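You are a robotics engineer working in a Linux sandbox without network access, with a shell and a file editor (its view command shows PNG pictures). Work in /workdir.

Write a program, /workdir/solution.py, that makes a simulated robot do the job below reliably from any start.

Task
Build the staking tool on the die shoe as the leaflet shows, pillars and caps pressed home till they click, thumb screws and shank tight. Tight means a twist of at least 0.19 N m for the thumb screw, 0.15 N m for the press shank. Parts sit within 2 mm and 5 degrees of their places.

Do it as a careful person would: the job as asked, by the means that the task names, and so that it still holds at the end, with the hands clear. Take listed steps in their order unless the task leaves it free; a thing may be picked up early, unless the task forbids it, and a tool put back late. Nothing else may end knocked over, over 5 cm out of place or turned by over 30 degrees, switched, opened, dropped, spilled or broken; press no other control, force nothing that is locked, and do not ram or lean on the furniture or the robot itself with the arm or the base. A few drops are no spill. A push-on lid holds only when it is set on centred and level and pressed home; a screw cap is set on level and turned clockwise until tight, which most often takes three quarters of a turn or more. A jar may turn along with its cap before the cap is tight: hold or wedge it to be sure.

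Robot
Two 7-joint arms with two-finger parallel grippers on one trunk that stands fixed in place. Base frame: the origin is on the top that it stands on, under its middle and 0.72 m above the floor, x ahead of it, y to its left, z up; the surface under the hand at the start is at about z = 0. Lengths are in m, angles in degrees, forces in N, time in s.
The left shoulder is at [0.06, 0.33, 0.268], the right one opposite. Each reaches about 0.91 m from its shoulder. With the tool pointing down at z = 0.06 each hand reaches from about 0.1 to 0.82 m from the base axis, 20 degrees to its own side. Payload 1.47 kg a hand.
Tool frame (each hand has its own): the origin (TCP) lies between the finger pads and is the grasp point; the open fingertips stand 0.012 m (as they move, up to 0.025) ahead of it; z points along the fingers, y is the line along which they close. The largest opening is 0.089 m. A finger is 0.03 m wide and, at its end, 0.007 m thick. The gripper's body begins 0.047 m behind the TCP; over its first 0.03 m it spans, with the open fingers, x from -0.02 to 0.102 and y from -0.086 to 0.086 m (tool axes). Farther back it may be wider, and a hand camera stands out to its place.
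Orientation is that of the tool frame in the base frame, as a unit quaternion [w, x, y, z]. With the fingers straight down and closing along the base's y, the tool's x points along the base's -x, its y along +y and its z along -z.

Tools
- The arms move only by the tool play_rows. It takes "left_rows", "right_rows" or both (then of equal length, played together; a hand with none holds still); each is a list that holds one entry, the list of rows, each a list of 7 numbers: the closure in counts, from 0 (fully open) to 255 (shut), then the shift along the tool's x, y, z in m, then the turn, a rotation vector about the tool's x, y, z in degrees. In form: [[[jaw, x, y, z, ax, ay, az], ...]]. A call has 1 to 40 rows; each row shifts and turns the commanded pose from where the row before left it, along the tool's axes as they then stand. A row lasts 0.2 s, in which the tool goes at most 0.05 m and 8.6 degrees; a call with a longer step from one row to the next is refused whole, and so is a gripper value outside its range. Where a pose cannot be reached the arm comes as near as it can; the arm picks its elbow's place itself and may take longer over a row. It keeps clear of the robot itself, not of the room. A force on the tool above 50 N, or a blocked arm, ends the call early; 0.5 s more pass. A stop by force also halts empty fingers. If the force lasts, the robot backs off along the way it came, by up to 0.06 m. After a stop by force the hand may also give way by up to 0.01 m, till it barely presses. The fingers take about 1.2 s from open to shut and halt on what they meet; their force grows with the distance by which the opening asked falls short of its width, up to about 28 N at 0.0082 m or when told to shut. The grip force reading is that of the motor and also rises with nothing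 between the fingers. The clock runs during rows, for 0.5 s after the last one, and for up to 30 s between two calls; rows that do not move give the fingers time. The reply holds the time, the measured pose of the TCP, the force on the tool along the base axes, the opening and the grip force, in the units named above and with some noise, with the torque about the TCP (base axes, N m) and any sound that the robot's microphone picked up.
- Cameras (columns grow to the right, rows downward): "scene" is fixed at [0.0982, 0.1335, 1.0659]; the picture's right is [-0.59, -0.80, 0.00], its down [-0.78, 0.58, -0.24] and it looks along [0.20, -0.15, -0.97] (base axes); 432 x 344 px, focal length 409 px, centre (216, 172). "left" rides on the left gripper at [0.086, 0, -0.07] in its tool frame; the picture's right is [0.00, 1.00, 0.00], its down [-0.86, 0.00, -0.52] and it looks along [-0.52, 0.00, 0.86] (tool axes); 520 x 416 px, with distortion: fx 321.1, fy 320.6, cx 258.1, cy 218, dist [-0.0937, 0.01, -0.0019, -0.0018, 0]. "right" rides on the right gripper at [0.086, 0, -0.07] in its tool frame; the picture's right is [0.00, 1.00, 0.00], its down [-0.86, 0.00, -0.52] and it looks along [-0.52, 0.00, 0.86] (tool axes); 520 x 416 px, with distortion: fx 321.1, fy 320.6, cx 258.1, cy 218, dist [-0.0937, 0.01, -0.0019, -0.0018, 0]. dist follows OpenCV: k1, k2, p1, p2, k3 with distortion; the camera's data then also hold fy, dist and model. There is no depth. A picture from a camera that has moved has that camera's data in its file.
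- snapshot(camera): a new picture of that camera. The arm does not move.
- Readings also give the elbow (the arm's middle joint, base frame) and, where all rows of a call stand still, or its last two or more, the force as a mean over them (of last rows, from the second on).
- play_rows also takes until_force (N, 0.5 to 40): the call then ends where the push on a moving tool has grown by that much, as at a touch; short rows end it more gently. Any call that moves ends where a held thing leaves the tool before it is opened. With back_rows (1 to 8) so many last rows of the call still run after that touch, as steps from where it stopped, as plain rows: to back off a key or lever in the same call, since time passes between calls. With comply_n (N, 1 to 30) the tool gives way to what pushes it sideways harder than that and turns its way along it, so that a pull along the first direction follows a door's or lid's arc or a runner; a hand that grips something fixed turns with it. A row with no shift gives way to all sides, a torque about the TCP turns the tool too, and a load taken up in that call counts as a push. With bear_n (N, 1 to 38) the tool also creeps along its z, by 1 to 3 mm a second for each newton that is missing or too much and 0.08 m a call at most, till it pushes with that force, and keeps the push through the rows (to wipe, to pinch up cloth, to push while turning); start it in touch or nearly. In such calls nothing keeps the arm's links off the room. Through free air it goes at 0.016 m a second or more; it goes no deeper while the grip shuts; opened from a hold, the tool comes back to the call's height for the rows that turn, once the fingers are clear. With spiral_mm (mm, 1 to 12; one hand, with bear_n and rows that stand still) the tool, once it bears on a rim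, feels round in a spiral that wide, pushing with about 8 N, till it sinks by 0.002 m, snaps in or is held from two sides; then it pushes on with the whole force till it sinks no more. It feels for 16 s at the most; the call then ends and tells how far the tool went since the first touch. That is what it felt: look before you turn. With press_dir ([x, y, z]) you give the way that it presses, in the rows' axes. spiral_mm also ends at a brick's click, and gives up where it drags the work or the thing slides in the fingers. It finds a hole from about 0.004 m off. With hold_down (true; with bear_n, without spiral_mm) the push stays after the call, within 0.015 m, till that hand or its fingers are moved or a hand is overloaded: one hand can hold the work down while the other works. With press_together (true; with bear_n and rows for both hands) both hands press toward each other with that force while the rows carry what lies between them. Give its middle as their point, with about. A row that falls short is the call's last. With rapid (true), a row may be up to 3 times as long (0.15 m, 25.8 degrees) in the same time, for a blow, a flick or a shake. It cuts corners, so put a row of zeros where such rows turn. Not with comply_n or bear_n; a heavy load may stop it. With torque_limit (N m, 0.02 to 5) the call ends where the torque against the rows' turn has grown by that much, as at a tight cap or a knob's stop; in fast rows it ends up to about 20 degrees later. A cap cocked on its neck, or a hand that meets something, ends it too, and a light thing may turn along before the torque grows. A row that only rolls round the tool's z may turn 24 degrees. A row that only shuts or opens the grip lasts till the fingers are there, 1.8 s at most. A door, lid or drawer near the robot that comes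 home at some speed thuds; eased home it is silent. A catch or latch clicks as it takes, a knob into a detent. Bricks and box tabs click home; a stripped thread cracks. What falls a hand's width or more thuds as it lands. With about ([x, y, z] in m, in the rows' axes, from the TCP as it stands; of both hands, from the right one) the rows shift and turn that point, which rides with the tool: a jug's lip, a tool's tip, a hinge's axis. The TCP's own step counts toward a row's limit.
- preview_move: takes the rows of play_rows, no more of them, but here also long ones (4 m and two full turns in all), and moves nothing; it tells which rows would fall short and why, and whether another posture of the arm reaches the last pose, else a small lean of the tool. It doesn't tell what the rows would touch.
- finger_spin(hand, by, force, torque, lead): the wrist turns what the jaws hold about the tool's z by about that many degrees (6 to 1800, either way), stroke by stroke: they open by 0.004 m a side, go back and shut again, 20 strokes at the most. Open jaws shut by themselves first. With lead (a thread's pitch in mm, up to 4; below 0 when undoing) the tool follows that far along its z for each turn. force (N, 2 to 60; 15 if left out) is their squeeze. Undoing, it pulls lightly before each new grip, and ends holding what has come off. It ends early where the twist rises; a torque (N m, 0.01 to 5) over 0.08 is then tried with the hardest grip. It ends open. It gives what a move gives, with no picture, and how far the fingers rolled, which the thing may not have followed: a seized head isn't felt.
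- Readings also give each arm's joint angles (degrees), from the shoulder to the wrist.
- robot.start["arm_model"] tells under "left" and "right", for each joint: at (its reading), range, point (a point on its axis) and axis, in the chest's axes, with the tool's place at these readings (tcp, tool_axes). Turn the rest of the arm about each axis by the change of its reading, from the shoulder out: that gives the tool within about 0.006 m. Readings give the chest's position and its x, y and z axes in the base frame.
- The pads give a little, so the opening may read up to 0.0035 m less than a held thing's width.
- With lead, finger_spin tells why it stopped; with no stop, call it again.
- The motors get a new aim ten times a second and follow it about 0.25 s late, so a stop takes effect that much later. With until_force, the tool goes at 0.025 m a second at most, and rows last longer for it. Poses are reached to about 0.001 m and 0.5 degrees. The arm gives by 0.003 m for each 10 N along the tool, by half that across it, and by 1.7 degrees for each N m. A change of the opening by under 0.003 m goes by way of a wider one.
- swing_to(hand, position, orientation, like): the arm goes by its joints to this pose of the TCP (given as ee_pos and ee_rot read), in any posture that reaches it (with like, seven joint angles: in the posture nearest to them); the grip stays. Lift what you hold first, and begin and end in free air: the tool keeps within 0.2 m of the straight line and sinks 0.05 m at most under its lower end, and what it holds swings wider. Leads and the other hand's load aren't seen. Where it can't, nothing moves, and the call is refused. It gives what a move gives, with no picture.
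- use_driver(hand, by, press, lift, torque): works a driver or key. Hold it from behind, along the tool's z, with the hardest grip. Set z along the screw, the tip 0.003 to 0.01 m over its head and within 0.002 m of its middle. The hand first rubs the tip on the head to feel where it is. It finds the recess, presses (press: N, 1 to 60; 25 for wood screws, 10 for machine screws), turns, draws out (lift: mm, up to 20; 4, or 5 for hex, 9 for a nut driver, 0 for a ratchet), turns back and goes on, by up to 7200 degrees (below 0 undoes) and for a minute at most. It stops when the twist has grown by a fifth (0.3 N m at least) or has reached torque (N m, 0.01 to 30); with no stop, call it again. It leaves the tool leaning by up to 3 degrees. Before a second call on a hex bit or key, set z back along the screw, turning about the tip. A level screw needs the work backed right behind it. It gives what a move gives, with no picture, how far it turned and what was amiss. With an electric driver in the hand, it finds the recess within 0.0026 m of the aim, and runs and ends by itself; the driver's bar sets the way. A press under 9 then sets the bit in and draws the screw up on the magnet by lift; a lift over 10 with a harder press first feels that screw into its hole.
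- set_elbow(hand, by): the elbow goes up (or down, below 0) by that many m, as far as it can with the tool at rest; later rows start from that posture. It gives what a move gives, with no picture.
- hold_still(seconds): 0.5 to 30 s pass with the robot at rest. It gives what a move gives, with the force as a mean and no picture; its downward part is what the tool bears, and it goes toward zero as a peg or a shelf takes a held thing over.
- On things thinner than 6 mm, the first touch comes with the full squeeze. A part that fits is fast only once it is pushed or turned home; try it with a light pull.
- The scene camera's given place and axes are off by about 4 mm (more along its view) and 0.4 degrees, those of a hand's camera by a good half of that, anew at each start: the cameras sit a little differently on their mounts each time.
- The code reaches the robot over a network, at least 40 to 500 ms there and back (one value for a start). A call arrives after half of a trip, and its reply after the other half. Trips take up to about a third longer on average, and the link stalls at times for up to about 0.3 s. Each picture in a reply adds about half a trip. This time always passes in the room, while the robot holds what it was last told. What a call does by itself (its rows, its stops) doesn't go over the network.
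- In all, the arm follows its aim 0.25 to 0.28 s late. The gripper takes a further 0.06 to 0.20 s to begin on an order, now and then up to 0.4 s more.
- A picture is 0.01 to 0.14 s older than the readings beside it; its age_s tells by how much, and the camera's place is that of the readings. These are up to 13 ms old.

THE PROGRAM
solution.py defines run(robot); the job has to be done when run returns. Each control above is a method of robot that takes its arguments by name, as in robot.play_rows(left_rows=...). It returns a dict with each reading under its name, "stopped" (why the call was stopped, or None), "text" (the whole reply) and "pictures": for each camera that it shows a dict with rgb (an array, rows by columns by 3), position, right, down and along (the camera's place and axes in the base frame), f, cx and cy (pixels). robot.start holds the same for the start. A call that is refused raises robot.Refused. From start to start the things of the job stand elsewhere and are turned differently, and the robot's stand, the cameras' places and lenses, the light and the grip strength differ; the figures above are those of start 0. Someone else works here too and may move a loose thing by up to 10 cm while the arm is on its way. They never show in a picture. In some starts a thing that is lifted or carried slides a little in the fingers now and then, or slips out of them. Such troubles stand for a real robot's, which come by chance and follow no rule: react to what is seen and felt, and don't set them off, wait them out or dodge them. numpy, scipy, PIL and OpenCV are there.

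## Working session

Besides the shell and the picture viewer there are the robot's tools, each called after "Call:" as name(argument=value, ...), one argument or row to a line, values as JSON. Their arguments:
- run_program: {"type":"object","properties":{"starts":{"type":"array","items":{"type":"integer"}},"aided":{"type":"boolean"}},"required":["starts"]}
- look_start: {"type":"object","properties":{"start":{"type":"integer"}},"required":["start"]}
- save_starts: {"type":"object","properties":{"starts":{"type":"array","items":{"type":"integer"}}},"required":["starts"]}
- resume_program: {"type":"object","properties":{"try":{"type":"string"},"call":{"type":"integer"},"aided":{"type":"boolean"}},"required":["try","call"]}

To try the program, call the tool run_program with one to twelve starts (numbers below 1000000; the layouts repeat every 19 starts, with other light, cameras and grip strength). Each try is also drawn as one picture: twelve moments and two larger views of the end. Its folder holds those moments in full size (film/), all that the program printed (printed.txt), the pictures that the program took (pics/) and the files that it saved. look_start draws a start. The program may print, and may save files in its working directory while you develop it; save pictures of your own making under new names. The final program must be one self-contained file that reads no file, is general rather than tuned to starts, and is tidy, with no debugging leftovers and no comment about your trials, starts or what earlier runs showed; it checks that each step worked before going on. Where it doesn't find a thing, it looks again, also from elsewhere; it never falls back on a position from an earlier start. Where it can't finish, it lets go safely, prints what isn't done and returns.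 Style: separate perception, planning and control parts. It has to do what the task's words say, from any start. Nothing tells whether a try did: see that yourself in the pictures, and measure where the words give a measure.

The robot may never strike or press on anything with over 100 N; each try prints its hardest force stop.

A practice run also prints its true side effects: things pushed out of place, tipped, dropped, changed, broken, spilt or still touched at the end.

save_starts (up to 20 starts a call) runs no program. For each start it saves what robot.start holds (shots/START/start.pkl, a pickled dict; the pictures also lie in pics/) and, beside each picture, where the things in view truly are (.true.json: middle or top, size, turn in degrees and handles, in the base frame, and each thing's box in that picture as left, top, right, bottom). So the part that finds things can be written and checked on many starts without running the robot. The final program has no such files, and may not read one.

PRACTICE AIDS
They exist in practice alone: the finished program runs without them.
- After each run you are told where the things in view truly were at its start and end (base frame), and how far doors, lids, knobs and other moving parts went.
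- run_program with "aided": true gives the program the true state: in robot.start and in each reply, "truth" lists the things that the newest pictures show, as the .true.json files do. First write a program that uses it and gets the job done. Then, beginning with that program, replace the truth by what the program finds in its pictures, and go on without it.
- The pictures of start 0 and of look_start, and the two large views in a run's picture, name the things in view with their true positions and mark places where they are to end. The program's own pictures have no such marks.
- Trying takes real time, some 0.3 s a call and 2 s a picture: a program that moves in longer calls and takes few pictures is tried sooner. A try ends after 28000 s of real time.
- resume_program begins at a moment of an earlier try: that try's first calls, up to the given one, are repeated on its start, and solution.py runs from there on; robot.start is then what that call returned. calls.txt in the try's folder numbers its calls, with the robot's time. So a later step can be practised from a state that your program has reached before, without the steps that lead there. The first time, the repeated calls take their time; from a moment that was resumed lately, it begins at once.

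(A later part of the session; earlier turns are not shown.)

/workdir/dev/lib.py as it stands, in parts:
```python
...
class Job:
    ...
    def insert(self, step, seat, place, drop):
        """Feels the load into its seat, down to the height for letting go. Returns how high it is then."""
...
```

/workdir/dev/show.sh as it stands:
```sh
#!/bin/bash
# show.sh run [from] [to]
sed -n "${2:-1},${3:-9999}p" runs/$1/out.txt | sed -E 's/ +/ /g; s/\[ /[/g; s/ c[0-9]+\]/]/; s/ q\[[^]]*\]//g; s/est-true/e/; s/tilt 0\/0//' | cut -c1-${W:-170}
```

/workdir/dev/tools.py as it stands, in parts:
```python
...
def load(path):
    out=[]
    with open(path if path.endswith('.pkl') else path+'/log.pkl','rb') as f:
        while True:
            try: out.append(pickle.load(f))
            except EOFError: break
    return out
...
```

Call:
run_program(
  starts=[12,17,6,7,8,9,11,13],
  aided=true,
)

```text
start 12: the program ran to its end; ended at 2444 s after 1065 calls; force stops 0; side effects: none; picture: runs/022_start12/film.png
truly, at the start (base frame, m): anvil block middle [0.098, 0.085, 0.008], turned 97.0 degrees; punch plate middle [0.429, -0.302, 0.006], turned 82.0 degrees; backing plate middle [0.286, -0.31, 0.008], turned -180.0 degrees; dowel pin middle [0.402, 0.15, 0.015], turned 170.0 degrees; stop post middle [0.363, 0.138, 0.029], turned 159.0 degrees; die spring middle [0.395, -0.157, 0.024], turned 154.0 degrees; staking punch middle [0.152, 0.182, 0.004], turned 103.0 degrees; dowel pin middle [0.409, 0.302, 0.015], turned 53.0 degrees; stop post middle [0.393, 0.09, 0.029], turned 53.0 degrees; die spring middle [0.306, -0.097, 0.024], turned -136.0 degrees; staking punch middle [0.153, 0.324, 0.004], turned 158.0 degrees; guide pillar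 middle [0.373, 0.435, 0.05], turned -90.0 degrees; thumb screw middle [0.205, 0.047, 0.02], turned 156.0 degrees; pillar cap middle [0.387, -0.075, 0.008], turned -29.0 degrees; guide pillar middle [0.373, 0.385, 0.05], turned -90.0 degrees; thumb screw middle [0.215, 0.181, 0.02], turned 62.0 degrees
truly, at the end (base frame, m): anvil block middle [0.268, 0.101, 0.028], turned 90.0 degrees; punch plate middle [0.268, 0.1, 0.074], turned 90.0 degrees; die spring middle [0.269, 0.172, 0.044], turned -150.0 degrees; die spring middle [0.269, 0.028, 0.044], turned -90.0 degrees; staking punch middle [0.153, 0.324, 0.004], turned 158.0 degrees; guide pillar middle [0.268, 0.172, 0.05], turned -135.0 degrees; thumb screw middle [0.205, 0.047, 0.02], turned 156.0 degrees; pillar cap middle [0.387, -0.075, 0.008], turned -29.0 degrees; guide pillar middle [0.268, 0.028, 0.05], turned -156.0 degrees; thumb screw middle [0.215, 0.181, 0.02], turned 62.0 degrees; pillar cap middle [0.233, -0.098, 0.008], turned -97.0 degrees; press shank middle [0.48, 0.37, 0.028], turned -12.0 degrees; side frame middle [0.323, 0.687, 0.015], turned -93.0 degrees; wide yellow plug middle [0.284, -0.616, 0.005], turned 0.0 degrees; narrow yellow plug middle [0.239, -0.615, 0.004], turned 0.0 degrees; palm cover middle [0.408, 0.631, 0.01], turned -95.0 degrees
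left 10 troubles 20

start 17: the program ran to its end; ended at 2056 s after 725 calls; force stops 0; side effects: none; picture: runs/022_start17/film.png
truly, at the start (base frame, m): anvil block middle [0.273, -0.113, 0.008], turned 104.0 degrees; punch plate middle [0.416, 0.038, 0.006], turned -105.0 degrees; backing plate middle [0.218, -0.269, 0.008], turned 142.0 degrees; dowel pin middle [0.444, 0.284, 0.015], turned -40.0 degrees; stop post middle [0.327, 0.102, 0.029], turned -116.0 degrees; die spring middle [0.391, 0.164, 0.024], turned 67.0 degrees; staking punch middle [0.184, 0.284, 0.004], turned -13.0 degrees; stop post middle [0.318, 0.442, 0.034], turned -138.0 degrees; die spring middle [0.131, -0.187, 0.024], turned -108.0 degrees; staking punch middle [0.362, 0.214, 0.004], turned 68.0 degrees; guide pillar middle [0.373, 0.485, 0.05], turned -90.0 degrees; thumb screw middle [0.501, 0.461, 0.02], turned 73.0 degrees; pillar cap middle [0.437, -0.179, 0.008], turned 164.0 degrees; guide pillar middle [0.373, 0.435, 0.05], turned -90.0 degrees; thumb screw middle [0.158, 0.072, 0.02], turned -108.0 degrees; pillar cap middle [0.082, 0.007, 0.008], turned -27.0 degrees
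truly, at the end (base frame, m): anvil block middle [0.273, -0.113, 0.008], turned 104.0 degrees; punch plate middle [0.416, 0.038, 0.006], turned -105.0 degrees; backing plate middle [0.218, -0.269, 0.008], turned 142.0 degrees; stop post middle [0.327, 0.102, 0.029], turned -116.0 degrees; die spring middle [0.391, 0.164, 0.024], turned 67.0 degrees; staking punch middle [0.184, 0.284, 0.004], turned -13.0 degrees; dowel pin middle [0.481, 0.361, 0.015], turned 89.0 degrees; stop post middle [0.318, 0.442, 0.034], turned -138.0 degrees; die spring middle [0.131, -0.187, 0.024], turned -108.0 degrees; staking punch middle [0.362, 0.214, 0.004], turned 68.0 degrees; guide pillar middle [0.373, 0.485, 0.05], turned -90.0 degrees; thumb screw middle [0.501, 0.461, 0.02], turned 73.0 degrees; pillar cap middle [0.437, -0.179, 0.008], turned 164.0 degrees; guide pillar middle [0.373, 0.435, 0.05], turned -90.0 degrees; thumb screw middle [0.158, 0.072, 0.02], turned -108.0 degrees; pillar cap middle [0.082, 0.007, 0.008], turned -27.0 degrees
left 20 troubles 16

start 6: the program ran to its end; ended at 2107 s after 974 calls; force stops 0; side effects: none; picture: runs/022_start6/film.png
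truly, at the start (base frame, m): anvil block middle [0.348, -0.227, 0.008], turned 61.0 degrees; punch plate middle [0.4, -0.365, 0.006], turned -172.0 degrees; backing plate middle [0.136, -0.187, 0.008], turned -147.0 degrees; dowel pin middle [0.455, 0.162, 0.015], turned 127.0 degrees; stop post middle [0.469, -0.137, 0.029], turned 159.0 degrees; die spring middle [0.505, -0.261, 0.024], turned 21.0 degrees; staking punch middle [0.412, 0.335, 0.004], turned -25.0 degrees; dowel pin middle [0.452, 0.3, 0.015], turned 83.0 degrees; stop post middle [0.169, 0.178, 0.029], turned -114.0 degrees; die spring middle [0.423, -0.265, 0.024], turned -34.0 degrees; staking punch middle [0.372, -0.077, 0.004], turned 165.0 degrees; guide pillar middle [0.423, 0.285, 0.05], turned -90.0 degrees; thumb screw middle [0.234, 0.083, 0.02], turned -122.0 degrees; pillar cap middle [0.144, -0.074, 0.008], turned 166.0 degrees; guide pillar middle [0.423, 0.235, 0.05], turned -90.0 degrees; thumb screw middle [0.31, -0.154, 0.02], turned 117.0 degrees
truly, at the end (base frame, m): anvil block middle [0.318, -0.05, 0.028], turned 90.0 degrees; punch plate middle [0.319, -0.05, 0.074], turned -90.0 degrees; backing plate middle [0.136, -0.187, 0.008], turned -147.0 degrees; dowel pin middle [0.318, -0.073, 0.019], turned 115.0 degrees; stop post middle [0.318, -0.097, 0.033], turned 155.0 degrees; die spring middle [0.317, 0.022, 0.044], turned 110.0 degrees; dowel pin middle [0.318, -0.027, 0.019], turned 4.0 degrees; stop post middle [0.318, -0.003, 0.033], turned -135.0 degrees; staking punch middle [0.372, -0.077, 0.004], turned 165.0 degrees; guide pillar middle [0.318, 0.022, 0.05], turned -123.0 degrees; thumb screw middle [0.234, 0.083, 0.02], turned -122.0 degrees; pillar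 cap middle [0.144, -0.074, 0.008], turned 166.0 degrees; pillar cap middle [0.466, -0.067, 0.008], turned -12.0 degrees; press shank middle [0.475, 0.075, 0.028], turned 165.0 degrees; narrow yellow plug middle [0.288, -0.765, 0.004], turned 0.0 degrees; wide yellow plug middle [0.333, -0.767, 0.005], turned 0.0 degrees
left 10 troubles 17

start 7: the program ran to its end; ended at 2040 s after 886 calls; force stops 0; side effects: none; picture: runs/022_start7/film.png
truly, at the start (base frame, m): punch plate middle [0.339, -0.354, 0.006], turned 60.0 degrees; backing plate middle [0.387, -0.158, 0.008], turned 29.0 degrees; dowel pin middle [0.461, 0.441, 0.015], turned -166.0 degrees; stop post middle [0.46, 0.049, 0.029], turned 18.0 degrees; die spring middle [0.474, -0.15, 0.024], turned -19.0 degrees; staking punch middle [0.552, 0.358, 0.004], turned -144.0 degrees; dowel pin middle [0.501, 0.086, 0.015], turned -62.0 degrees; stop post middle [0.237, 0.108, 0.029], turned 138.0 degrees; die spring middle [0.296, -0.151, 0.024], turned 53.0 degrees; staking punch middle [0.507, 0.299, 0.004], turned 112.0 degrees; guide pillar middle [0.423, 0.385, 0.05], turned -90.0 degrees; thumb screw middle [0.508, 0.439, 0.02], turned -137.0 degrees; pillar cap middle [0.581, -0.199, 0.008], turned 174.0 degrees; guide pillar middle [0.423, 0.335, 0.05], turned -90.0 degrees; thumb screw middle [0.243, 0.28, 0.02], turned 89.0 degrees; pillar cap middle [0.116, -0.189, 0.008], turned -41.0 degrees
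truly, at the end (base frame, m): anvil block middle [0.319, 0.051, 0.028], turned 90.0 degrees; punch plate middle [0.318, 0.05, 0.074], turned 90.0 degrees; backing plate middle [0.318, 0.051, 0.088], turned 90.0 degrees; die spring middle [0.319, 0.122, 0.044], turned 28.0 degrees; die spring middle [0.318, -0.022, 0.044], turned 19.0 degrees; thumb screw middle [0.318, 0.083, 0.094], turned 140.0 degrees; pillar cap middle [0.318, 0.122, 0.094], turned -148.0 degrees; guide pillar middle [0.318, -0.022, 0.05], turned -144.0 degrees; thumb screw middle [0.318, 0.017, 0.094], turned 10.0 degrees; pillar cap middle [0.318, -0.022, 0.094], turned -25.0 degrees; press shank middle [0.318, 0.051, 0.117], turned -123.0 degrees; narrow yellow plug middle [0.289, -0.665, 0.004], turned 0.0 degrees; wide yellow plug middle [0.334, -0.666, 0.005], turned 0.0 degrees; wireless mouse base middle [0.283, 0.629, 0.008], turned -86.0 degrees; side frame middle [0.373, 0.637, 0.015], turned -93.0 degrees; palm cover middle [0.458, 0.581, 0.01], turned -95.0 degrees
left 0 troubles 2

start 8: the program ran to its end; ended at 2306 s after 1027 calls; force stops 0; side effects: none; picture: runs/022_start8/film.png
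truly, at the start (base frame, m): anvil block middle [0.172, -0.264, 0.008], turned -46.0 degrees; punch plate middle [0.382, -0.219, 0.006], turned 69.0 degrees; dowel pin middle [0.523, 0.133, 0.015], turned -123.0 degrees; die spring middle [0.274, -0.386, 0.024], turned 161.0 degrees; staking punch middle [0.426, -0.075, 0.004], turned 159.0 degrees; dowel pin middle [0.433, 0.149, 0.015], turned -166.0 degrees; die spring middle [0.37, -0.461, 0.024], turned 173.0 degrees; staking punch middle [0.346, -0.078, 0.004], turned 53.0 degrees; guide pillar middle [0.373, 0.235, 0.05], turned -90.0 degrees; thumb screw middle [0.333, 0.271, 0.02], turned 86.0 degrees; pillar cap middle [0.183, -0.189, 0.008], turned -174.0 degrees; guide pillar middle [0.373, 0.185, 0.05], turned -90.0 degrees; thumb screw middle [0.156, -0.027, 0.02], turned -157.0 degrees; press shank middle [0.438, -0.207, 0.028], turned -167.0 degrees; leaflet middle [0.58, -0.125, 0.133], turned -89.0 degrees; left click button middle [0.323, 0.339, 0.009], turned -87.0 degrees
truly, at the end (base frame, m): anvil block middle [0.268, -0.101, 0.028], turned 90.0 degrees; punch plate middle [0.268, -0.1, 0.074], turned 90.0 degrees; backing plate middle [0.268, -0.101, 0.088], turned 90.0 degrees; die spring middle [0.268, -0.172, 0.044], turned -91.0 degrees; thumb screw middle [0.268, -0.067, 0.094], turned 35.0 degrees; pillar cap middle [0.268, -0.172, 0.094], turned -74.0 degrees; thumb screw middle [0.268, -0.133, 0.094], turned -179.0 degrees; pillar cap middle [0.268, -0.028, 0.094], turned 22.0 degrees; press shank middle [0.268, -0.101, 0.117], turned -164.0 degrees; wide yellow plug middle [0.284, -0.816, 0.005], turned 0.0 degrees; narrow yellow plug middle [0.239, -0.815, 0.004], turned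 0.0 degrees; leaflet middle [0.577, 0.68, 0.133], turned -90.0 degrees
left 0 troubles 4

start 9: the program ran to its end; ended at 2088 s after 916 calls; force stops 0; side effects: none; picture: runs/022_start9/film.png
truly, at the start (base frame, m): anvil block middle [0.188, -0.113, 0.008], turned -1.0 degrees; punch plate middle [0.442, -0.339, 0.006], turned -91.0 degrees; backing plate middle [0.242, -0.486, 0.008], turned -120.0 degrees; dowel pin middle [0.455, 0.229, 0.015], turned 12.0 degrees; stop post middle [0.195, 0.207, 0.029], turned -168.0 degrees; die spring middle [0.173, -0.315, 0.024], turned -99.0 degrees; staking punch middle [0.468, 0.013, 0.004], turned 172.0 degrees; stop post middle [0.189, -0.04, 0.029], turned -72.0 degrees; die spring middle [0.317, -0.394, 0.024], turned 56.0 degrees; staking punch middle [0.401, 0.063, 0.004], turned -17.0 degrees; guide pillar middle [0.423, 0.285, 0.05], turned -90.0 degrees; thumb screw middle [0.406, -0.107, 0.02], turned -165.0 degrees; pillar cap middle [0.358, -0.456, 0.008], turned 70.0 degrees; guide pillar middle [0.423, 0.235, 0.05], turned -90.0 degrees; thumb screw middle [0.237, 0.049, 0.02], turned -19.0 degrees; pillar cap middle [0.53, -0.291, 0.008], turned -85.0 degrees
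truly, at the end (base frame, m): anvil block middle [0.318, -0.05, 0.028], turned -90.0 degrees; punch plate middle [0.318, -0.05, 0.074], turned 90.0 degrees; backing plate middle [0.318, -0.05, 0.088], turned 90.0 degrees; guide pillar middle [0.318, 0.022, 0.05], turned -123.0 degrees; thumb screw middle [0.318, -0.083, 0.094], turned 146.0 degrees; pillar cap middle [0.318, 0.022, 0.094], turned -177.0 degrees; guide pillar middle [0.318, -0.122, 0.05], turned -133.0 degrees; thumb screw middle [0.318, -0.017, 0.094], turned -41.0 degrees; pillar cap middle [0.318, -0.122, 0.094], turned -3.0 degrees; press shank middle [0.318, -0.05, 0.117], turned 60.0 degrees; narrow yellow plug middle [0.288, -0.765, 0.004], turned 0.0 degrees; wide yellow plug middle [0.333, -0.767, 0.005], turned 0.0 degrees; wireless mouse base middle [0.283, 0.529, 0.008], turned -86.0 degrees; side frame middle [0.373, 0.537, 0.015], turned -93.0 degrees; leaflet middle [0.627, 0.73, 0.133], turned -90.0 degrees
left 0 troubles 2

start 11: the program ran to its end; ended at 2200 s after 965 calls; force stops 5, the hardest at 60 N; side effects: none; picture: runs/022_start11/film.png
truly, at the start (base frame, m): anvil block middle [0.48, -0.222, 0.008], turned 168.0 degrees; punch plate middle [0.391, -0.088, 0.006], turned -84.0 degrees; backing plate middle [0.164, -0.072, 0.008], turned -91.0 degrees; dowel pin middle [0.344, 0.186, 0.015], turned -98.0 degrees; stop post middle [0.355, 0.041, 0.029], turned -34.0 degrees; die spring middle [0.232, -0.238, 0.024], turned -99.0 degrees; staking punch middle [0.187, 0.532, 0.004], turned -78.0 degrees; dowel pin middle [0.467, 0.348, 0.015], turned 158.0 degrees; stop post middle [0.34, 0.14, 0.029], turned 140.0 degrees; die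 spring middle [0.302, -0.35, 0.024], turned 65.0 degrees; staking punch middle [0.543, 0.288, 0.004], turned 94.0 degrees; guide pillar middle [0.373, 0.435, 0.05], turned -90.0 degrees; thumb screw middle [0.173, 0.182, 0.02], turned -157.0 degrees; pillar cap middle [0.429, 0.052, 0.008], turned 52.0 degrees; guide pillar middle [0.373, 0.385, 0.05], turned -90.0 degrees; thumb screw middle [0.165, 0.031, 0.02], turned -98.0 degrees
truly, at the end (base frame, m): anvil block middle [0.268, 0.101, 0.028], turned -90.0 degrees; punch plate middle [0.268, 0.1, 0.074], turned -90.0 degrees; backing plate middle [0.268, 0.1, 0.088], turned -90.0 degrees; thumb screw middle [0.268, 0.133, 0.094], turned 170.0 degrees; pillar cap middle [0.268, 0.028, 0.094], turned -16.0 degrees; thumb screw middle [0.268, 0.067, 0.094], turned -132.0 degrees; pillar cap middle [0.268, 0.172, 0.094], turned -110.0 degrees; press shank middle [0.268, 0.1, 0.117], turned 161.0 degrees; side frame middle [0.324, 0.687, 0.015], turned -93.0 degrees; wireless mouse base middle [0.233, 0.679, 0.008], turned -86.0 degrees; wide yellow plug middle [0.283, -0.617, 0.005], turned 0.0 degrees; narrow yellow plug middle [0.238, -0.615, 0.004], turned 0.0 degrees; palm cover middle [0.408, 0.631, 0.01], turned -95.0 degrees; right click button middle [0.248, 0.539, 0.009], turned -93.0 degrees; left click button middle [0.323, 0.539, 0.009], turned -87.0 degrees; leaflet middle [0.577, 0.88, 0.133], turned -90.0 degrees
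left 0 troubles 2

start 13: the program ran to its end; ended at 2088 s after 873 calls; force stops 0; side effects: none; picture: runs/022_start13/film.png
truly, at the start (base frame, m): anvil block middle [0.214, -0.19, 0.008], turned 115.0 degrees; punch plate middle [0.467, -0.214, 0.006], turned -86.0 degrees; backing plate middle [0.445, -0.003, 0.008], turned 38.0 degrees; stop post middle [0.258, 0.194, 0.029], turned -35.0 degrees; die spring middle [0.4, -0.152, 0.024], turned 170.0 degrees; staking punch middle [0.445, 0.142, 0.004], turned 137.0 degrees; stop post middle [0.497, 0.075, 0.029], turned -13.0 degrees; die spring middle [0.379, -0.362, 0.024], turned 51.0 degrees; staking punch middle [0.516, 0.328, 0.004], turned 144.0 degrees; guide pillar middle [0.423, 0.385, 0.05], turned -90.0 degrees; thumb screw middle [0.243, 0.016, 0.02], turned 145.0 degrees; pillar cap middle [0.276, -0.186, 0.008], turned -80.0 degrees; guide pillar middle [0.423, 0.335, 0.05], turned -90.0 degrees; thumb screw middle [0.354, 0.418, 0.02], turned 111.0 degrees; pillar cap middle [0.553, -0.244, 0.008], turned 28.0 degrees; press shank middle [0.456, -0.053, 0.028], turned 131.0 degrees
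truly, at the end (base frame, m): anvil block middle [0.319, 0.05, 0.028], turned 90.0 degrees; punch plate middle [0.318, 0.05, 0.074], turned -90.0 degrees; backing plate middle [0.318, 0.05, 0.088], turned 89.0 degrees; die spring middle [0.319, -0.022, 0.044], turned -128.0 degrees; thumb screw middle [0.318, 0.017, 0.094], turned 111.0 degrees; pillar cap middle [0.318, -0.022, 0.094], turned -100.0 degrees; thumb screw middle [0.318, 0.083, 0.094], turned 25.0 degrees; pillar cap middle [0.318, 0.122, 0.094], turned 100.0 degrees; press shank middle [0.318, 0.05, 0.117], turned 154.0 degrees; narrow yellow plug middle [0.288, -0.665, 0.004], turned 0.0 degrees; wide yellow plug middle [0.333, -0.667, 0.005], turned 0.0 degrees; side frame middle [0.374, 0.637, 0.015], turned -93.0 degrees; palm cover middle [0.458, 0.581, 0.01], turned -95.0 degrees; right click button middle [0.298, 0.489, 0.009], turned -93.0 degrees; leaflet middle [0.627, 0.83, 0.133], turned -90.0 degrees
left 0 troubles 4
```

```bash
cd /workdir; for s in 12 17 6 7 8 9 11 13; do echo "== $s"; grep "Trouble\|Stopped\|No view" runs/022_start$s/out.txt | cut -c1-130 | uniq -c; done
```

```text
== 12
      4 Trouble with the guide pillar: there is no way to grip it
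      2 Trouble with the staking punch: there is no clear way
      1 Trouble with the staking punch: the pose is out of reach
      1 Trouble with the staking punch: there is no clear way
      1 Trouble with the staking punch: the pose is out of reach
      1 Trouble with the staking punch: there is no clear way
      1 Trouble with the staking punch: the pose is out of reach
      1 Trouble with the staking punch: there is no clear way
      1 Trouble with the staking punch: the pose is out of reach
      1 Trouble with the staking punch: there is no clear way
      1 Trouble with the staking punch: the pose is out of reach
      1 Trouble with the staking punch: there is no clear way
      1 Trouble with the staking punch: the pose is out of reach
      1 Trouble with the staking punch: there is no clear way
      1 Trouble with the staking punch: the pose is out of reach
      1 Trouble with the staking punch: there is no clear way
      1 Stopped: the staking punch doesn't get to its place. Not done: fit the staking punch, fit the backing plate, fit the thumb screw, 
== 17
      1 Trouble with the dowel pin: the robot refused: it found no way there; nothing moved
      1 No view from there: the robot refused: it found no way there; nothing moved
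      2 Trouble with the dowel pin: the robot refused: it found no way there; nothing moved
      1 Trouble with the dowel pin: there is no clear way
      1 Trouble with the dowel pin: the robot refused: it found no way there; nothing moved
      1 Trouble with the dowel pin: the pose is out of reach
      1 Trouble with the dowel pin: there is no clear way
      1 Trouble with the dowel pin: the pose is out of reach
      2 Trouble with the dowel pin: the robot refused: it found no way there; nothing moved
      1 Trouble with the dowel pin: there is no clear way
      1 Trouble with the dowel pin: the robot refused: it found no way there; nothing moved
      1 Trouble with the dowel pin: the hand met something on its way down
      3 Trouble with the dowel pin: there is no way to grip it
      1 Stopped: the dowel pin doesn't get to its place. Not done: fit the dowel pin, fit the anvil block, fit the stop post, fit the stop
== 6
     17 Trouble with the staking punch: there is no way to grip it
      1 Stopped: the staking punch doesn't get to its place. Not done: fit the staking punch, fit the backing plate, fit the thumb screw, 
== 7
      1 Trouble with the guide pillar: stopped in row 1 (left hand): the held thing left the tool; the commanded pose is now the measured 
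      1 Trouble with the staking punch: stopped in row 5 (left hand): the held thing left the tool; the commanded pose is now the measured
== 8
      3 Trouble with the guide pillar: there is no way to grip it
      1 Trouble with the backing plate: it met something on its way down
== 9
      2 Trouble with the die spring: the robot refused: it found no way there; nothing moved
== 11
      1 Trouble with the die spring: it is no longer between the fingers
      4 No view from there: stopped (left hand): the force on the tool passed its limit at 50 N (the readings are from after the stop); th
      1 Trouble with the die spring: stopped (left hand): the force on the tool passed its limit at 60 N (the readings are from after the 
== 13
      4 Trouble with the guide pillar: there is no way to grip it
```

```bash
cd /workdir; W=170 dev/show.sh 022_start11 | sed -n '/Done: fit the guide pillar/,/Done: fit the punch plate/p' | grep -v "push touched\|settle" | tail -32; python - <<'E'
import sys; sys.path.insert(0,'/workdir/dev')
from off import *
log=load('runs/022_start11')
for i,(n,k,r) in enumerate(log):
    if 'limit' in (r.get('stopped') or ''):
        print(i,n,{a:np.round(b,3).tolist() for a,b in k.items() if a in('position','like')},r['left_ee_pos'],r['left_joint angles'],r['left_force'],r['stopped'][:20])
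        p=log[i-1][2]; print('   from',log[i-1][0],p.get('left_ee_pos'),p.get('left_joint angles'))
E
```

```text
[333 648s] transfer cost 1.0 grip c0.3 tip[0. 10.2] drop0.0 | l c0.5 lean0 op39 | l c0.3 lean0 op39
[338 658s] track spring q-0.57 d[0.2 -0.2 0. ] r0.0 e [12. 66.7 0. ] 
Trouble with the die spring: it is no longer between the fingers
No view from there: stopped (left hand): the force on the tool passed its limit at 50 N (the readings are from after the stop); the commanded pose is now the measured one
No view from there: stopped (left hand): the force on the tool passed its limit at 50 N (the readings are from after the stop); the commanded pose is now the measured one
No view from there: stopped (left hand): the force on the tool passed its limit at 50 N (the readings are from after the stop); the commanded pose is now the measured one
No view from there: stopped (left hand): the force on the tool passed its limit at 50 N (the readings are from after the stop); the commanded pose is now the measured one
[347 679s] relocate spring[303 -350 24] t0 moved 0.1 e [0.7 -0.2 0. ] 
[349 703s] transfer cost 1.9 grip c1.1 tip[-1.2 10.8] drop0.0 | l c0.2 lean15 op39 | l c0.4 lean15 op39
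[354 717s] track spring q0.74 d[-0.3 0.1 0. ] r0.0 e [0.5 -0.1 0. ] 
[356 721s] pick opening 24.8 of 25.4
[362 728s] track spring q0.84 d[0. -0.2 0.9] r0.3 e [-0.2 -0.1 1.1] tilt 0/1
[366 742s] insert height 1.0
Done: fit the die spring
[415 824s] take_stock 18 views: spring[221 -305 24] t0
[420 839s] relocate spring[221 -305 24] t0 moved 0.2 e [-0.3 -0.4 0. ] 
[423 863s] transfer cost 2.5 grip c1.3 tip[1.2 10.8] drop0.0 | l c0.5 lean15 op39 | l c0.5 lean15 op39
Trouble with the die spring: stopped (left hand): the force on the tool passed its limit at 60 N (the readings are from after the stop); the commanded pose is now the mea
[436 892s] relocate spring[221 -305 24] t0 moved 0.2 e [-0.1 -0.3 0. ] 
[440 934s] transfer cost 3.3 grip c2.4 tip[-0.4 8.7] drop-0.0 | r c0.1 lean30 op39 | r c0.8 lean30 op39
[446 944s] track spring q0.61 d[-0.2 -0.3 0. ] r0.0 e [-0.3 -0.6 0. ] 
[448 949s] pick opening 24.4 of 25.4
[455 959s] track spring q0.60 d[0.3 -0.2 -0.2] r0.4 e [0.6 1. 0.6] 
[459 973s] insert height 0.2
Done: fit the die spring
[474 998s] relocate plate[391 -89 6] t0 moved 0.1 e [0.1 -0.7 0.2] 
[474 998s] transfer cost 0.5 grip c0.2 tip[0. -3.4] drop0.0 | l c0.1 lean0 op58 | l c0.2 lean0 op58
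[480 1010s] track plate q1.02 d[-0.2 0.3 0. ] r0.0 e [-0.1 -0.4 0.2] 
[482 1015s] pick opening 43.9 of 44.0
[487 1020s] track plate q1.06 d[-0.1 -0.3 0.2] r0.2 e [0.2 -0.2 0.2] 
[491 1029s] insert height 0.5
Done: fit the punch plate
344 swing_to {'position': [0.656, 0.05, 0.303], 'like': [23.687, 30.99, 0.185, 64.937, 4.062, 75.109, -47.398]} [0.625, -0.0155, 0.312] [28.8, 30.1, 1.9, 65.5, 3.3, 73.5, -45.1] [-12.1, 3.0, 6.7] stopped (left hand):
   from play_rows [0.3041, -0.3467, 0.3039] [67.8, 45.3, 1.3, 43.2, 4.8, 77.5, -21.8]
345 swing_to {'position': [0.616, 0.501, 0.337], 'like': [-18.62, 16.488, 0.949, 79.682, 1.65, 78.375, -70.568]} [0.6254, 0.0017, 0.3168] [27.7, 27.9, 1.9, 68.1, 2.6, 73.1, -47.3] [-0.5, 0.9, -0.1] stopped (left hand):
   from swing_to [0.625, -0.0155, 0.312] [28.8, 30.1, 1.9, 65.5, 3.3, 73.5, -45.1]
346 swing_to {'position': [0.609, 0.506, 0.338], 'like': [-19.17, 15.388, 0.949, 80.982, 1.3, 78.175, -71.668]} [0.6274, 0.024, 0.3221] [25.9, 25.1, 1.9, 71.6, 2.3, 71.9, -49.5] [-5.5, 2.4, 1.5] stopped (left hand):
   from swing_to [0.6254, 0.0017, 0.3168] [27.7, 27.9, 1.9, 68.1, 2.6, 73.1, -47.3]
347 swing_to {'position': [0.601, 0.513, 0.339], 'like': [-20.07, 13.988, 0.949, 82.732, 1.15, 77.575, -72.768]} [0.6289, 0.0417, 0.3262] [24.8, 23.2, 1.7, 73.8, 1.8, 71.3, -50.8] [0.0, 0.3, 0.6] stopped (left hand):
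   from swing_to [0.6274, 0.024, 0.3221] [25.9, 25.1, 1.9, 71.6, 2.3, 71.9, -49.5]
428 swing_to {'position': [0.601, 0.028, 0.314], 'like': [26.883, 31.757, -2.327, 59.865, 10.575, 88.629, 26.393]} [0.5986, 0.4926, 0.3101] [-14.7, 14.5, -5.7, 86.1, 8.2, 77.0, -30.5] [-0.7, 0.0, 1.2] stopped (left hand):
   from swing_to [0.5956, 0.5048, 0.312] [-15.4, 16.7, -5.7, 82.3, 6.3, 80.7, -36.1]
```

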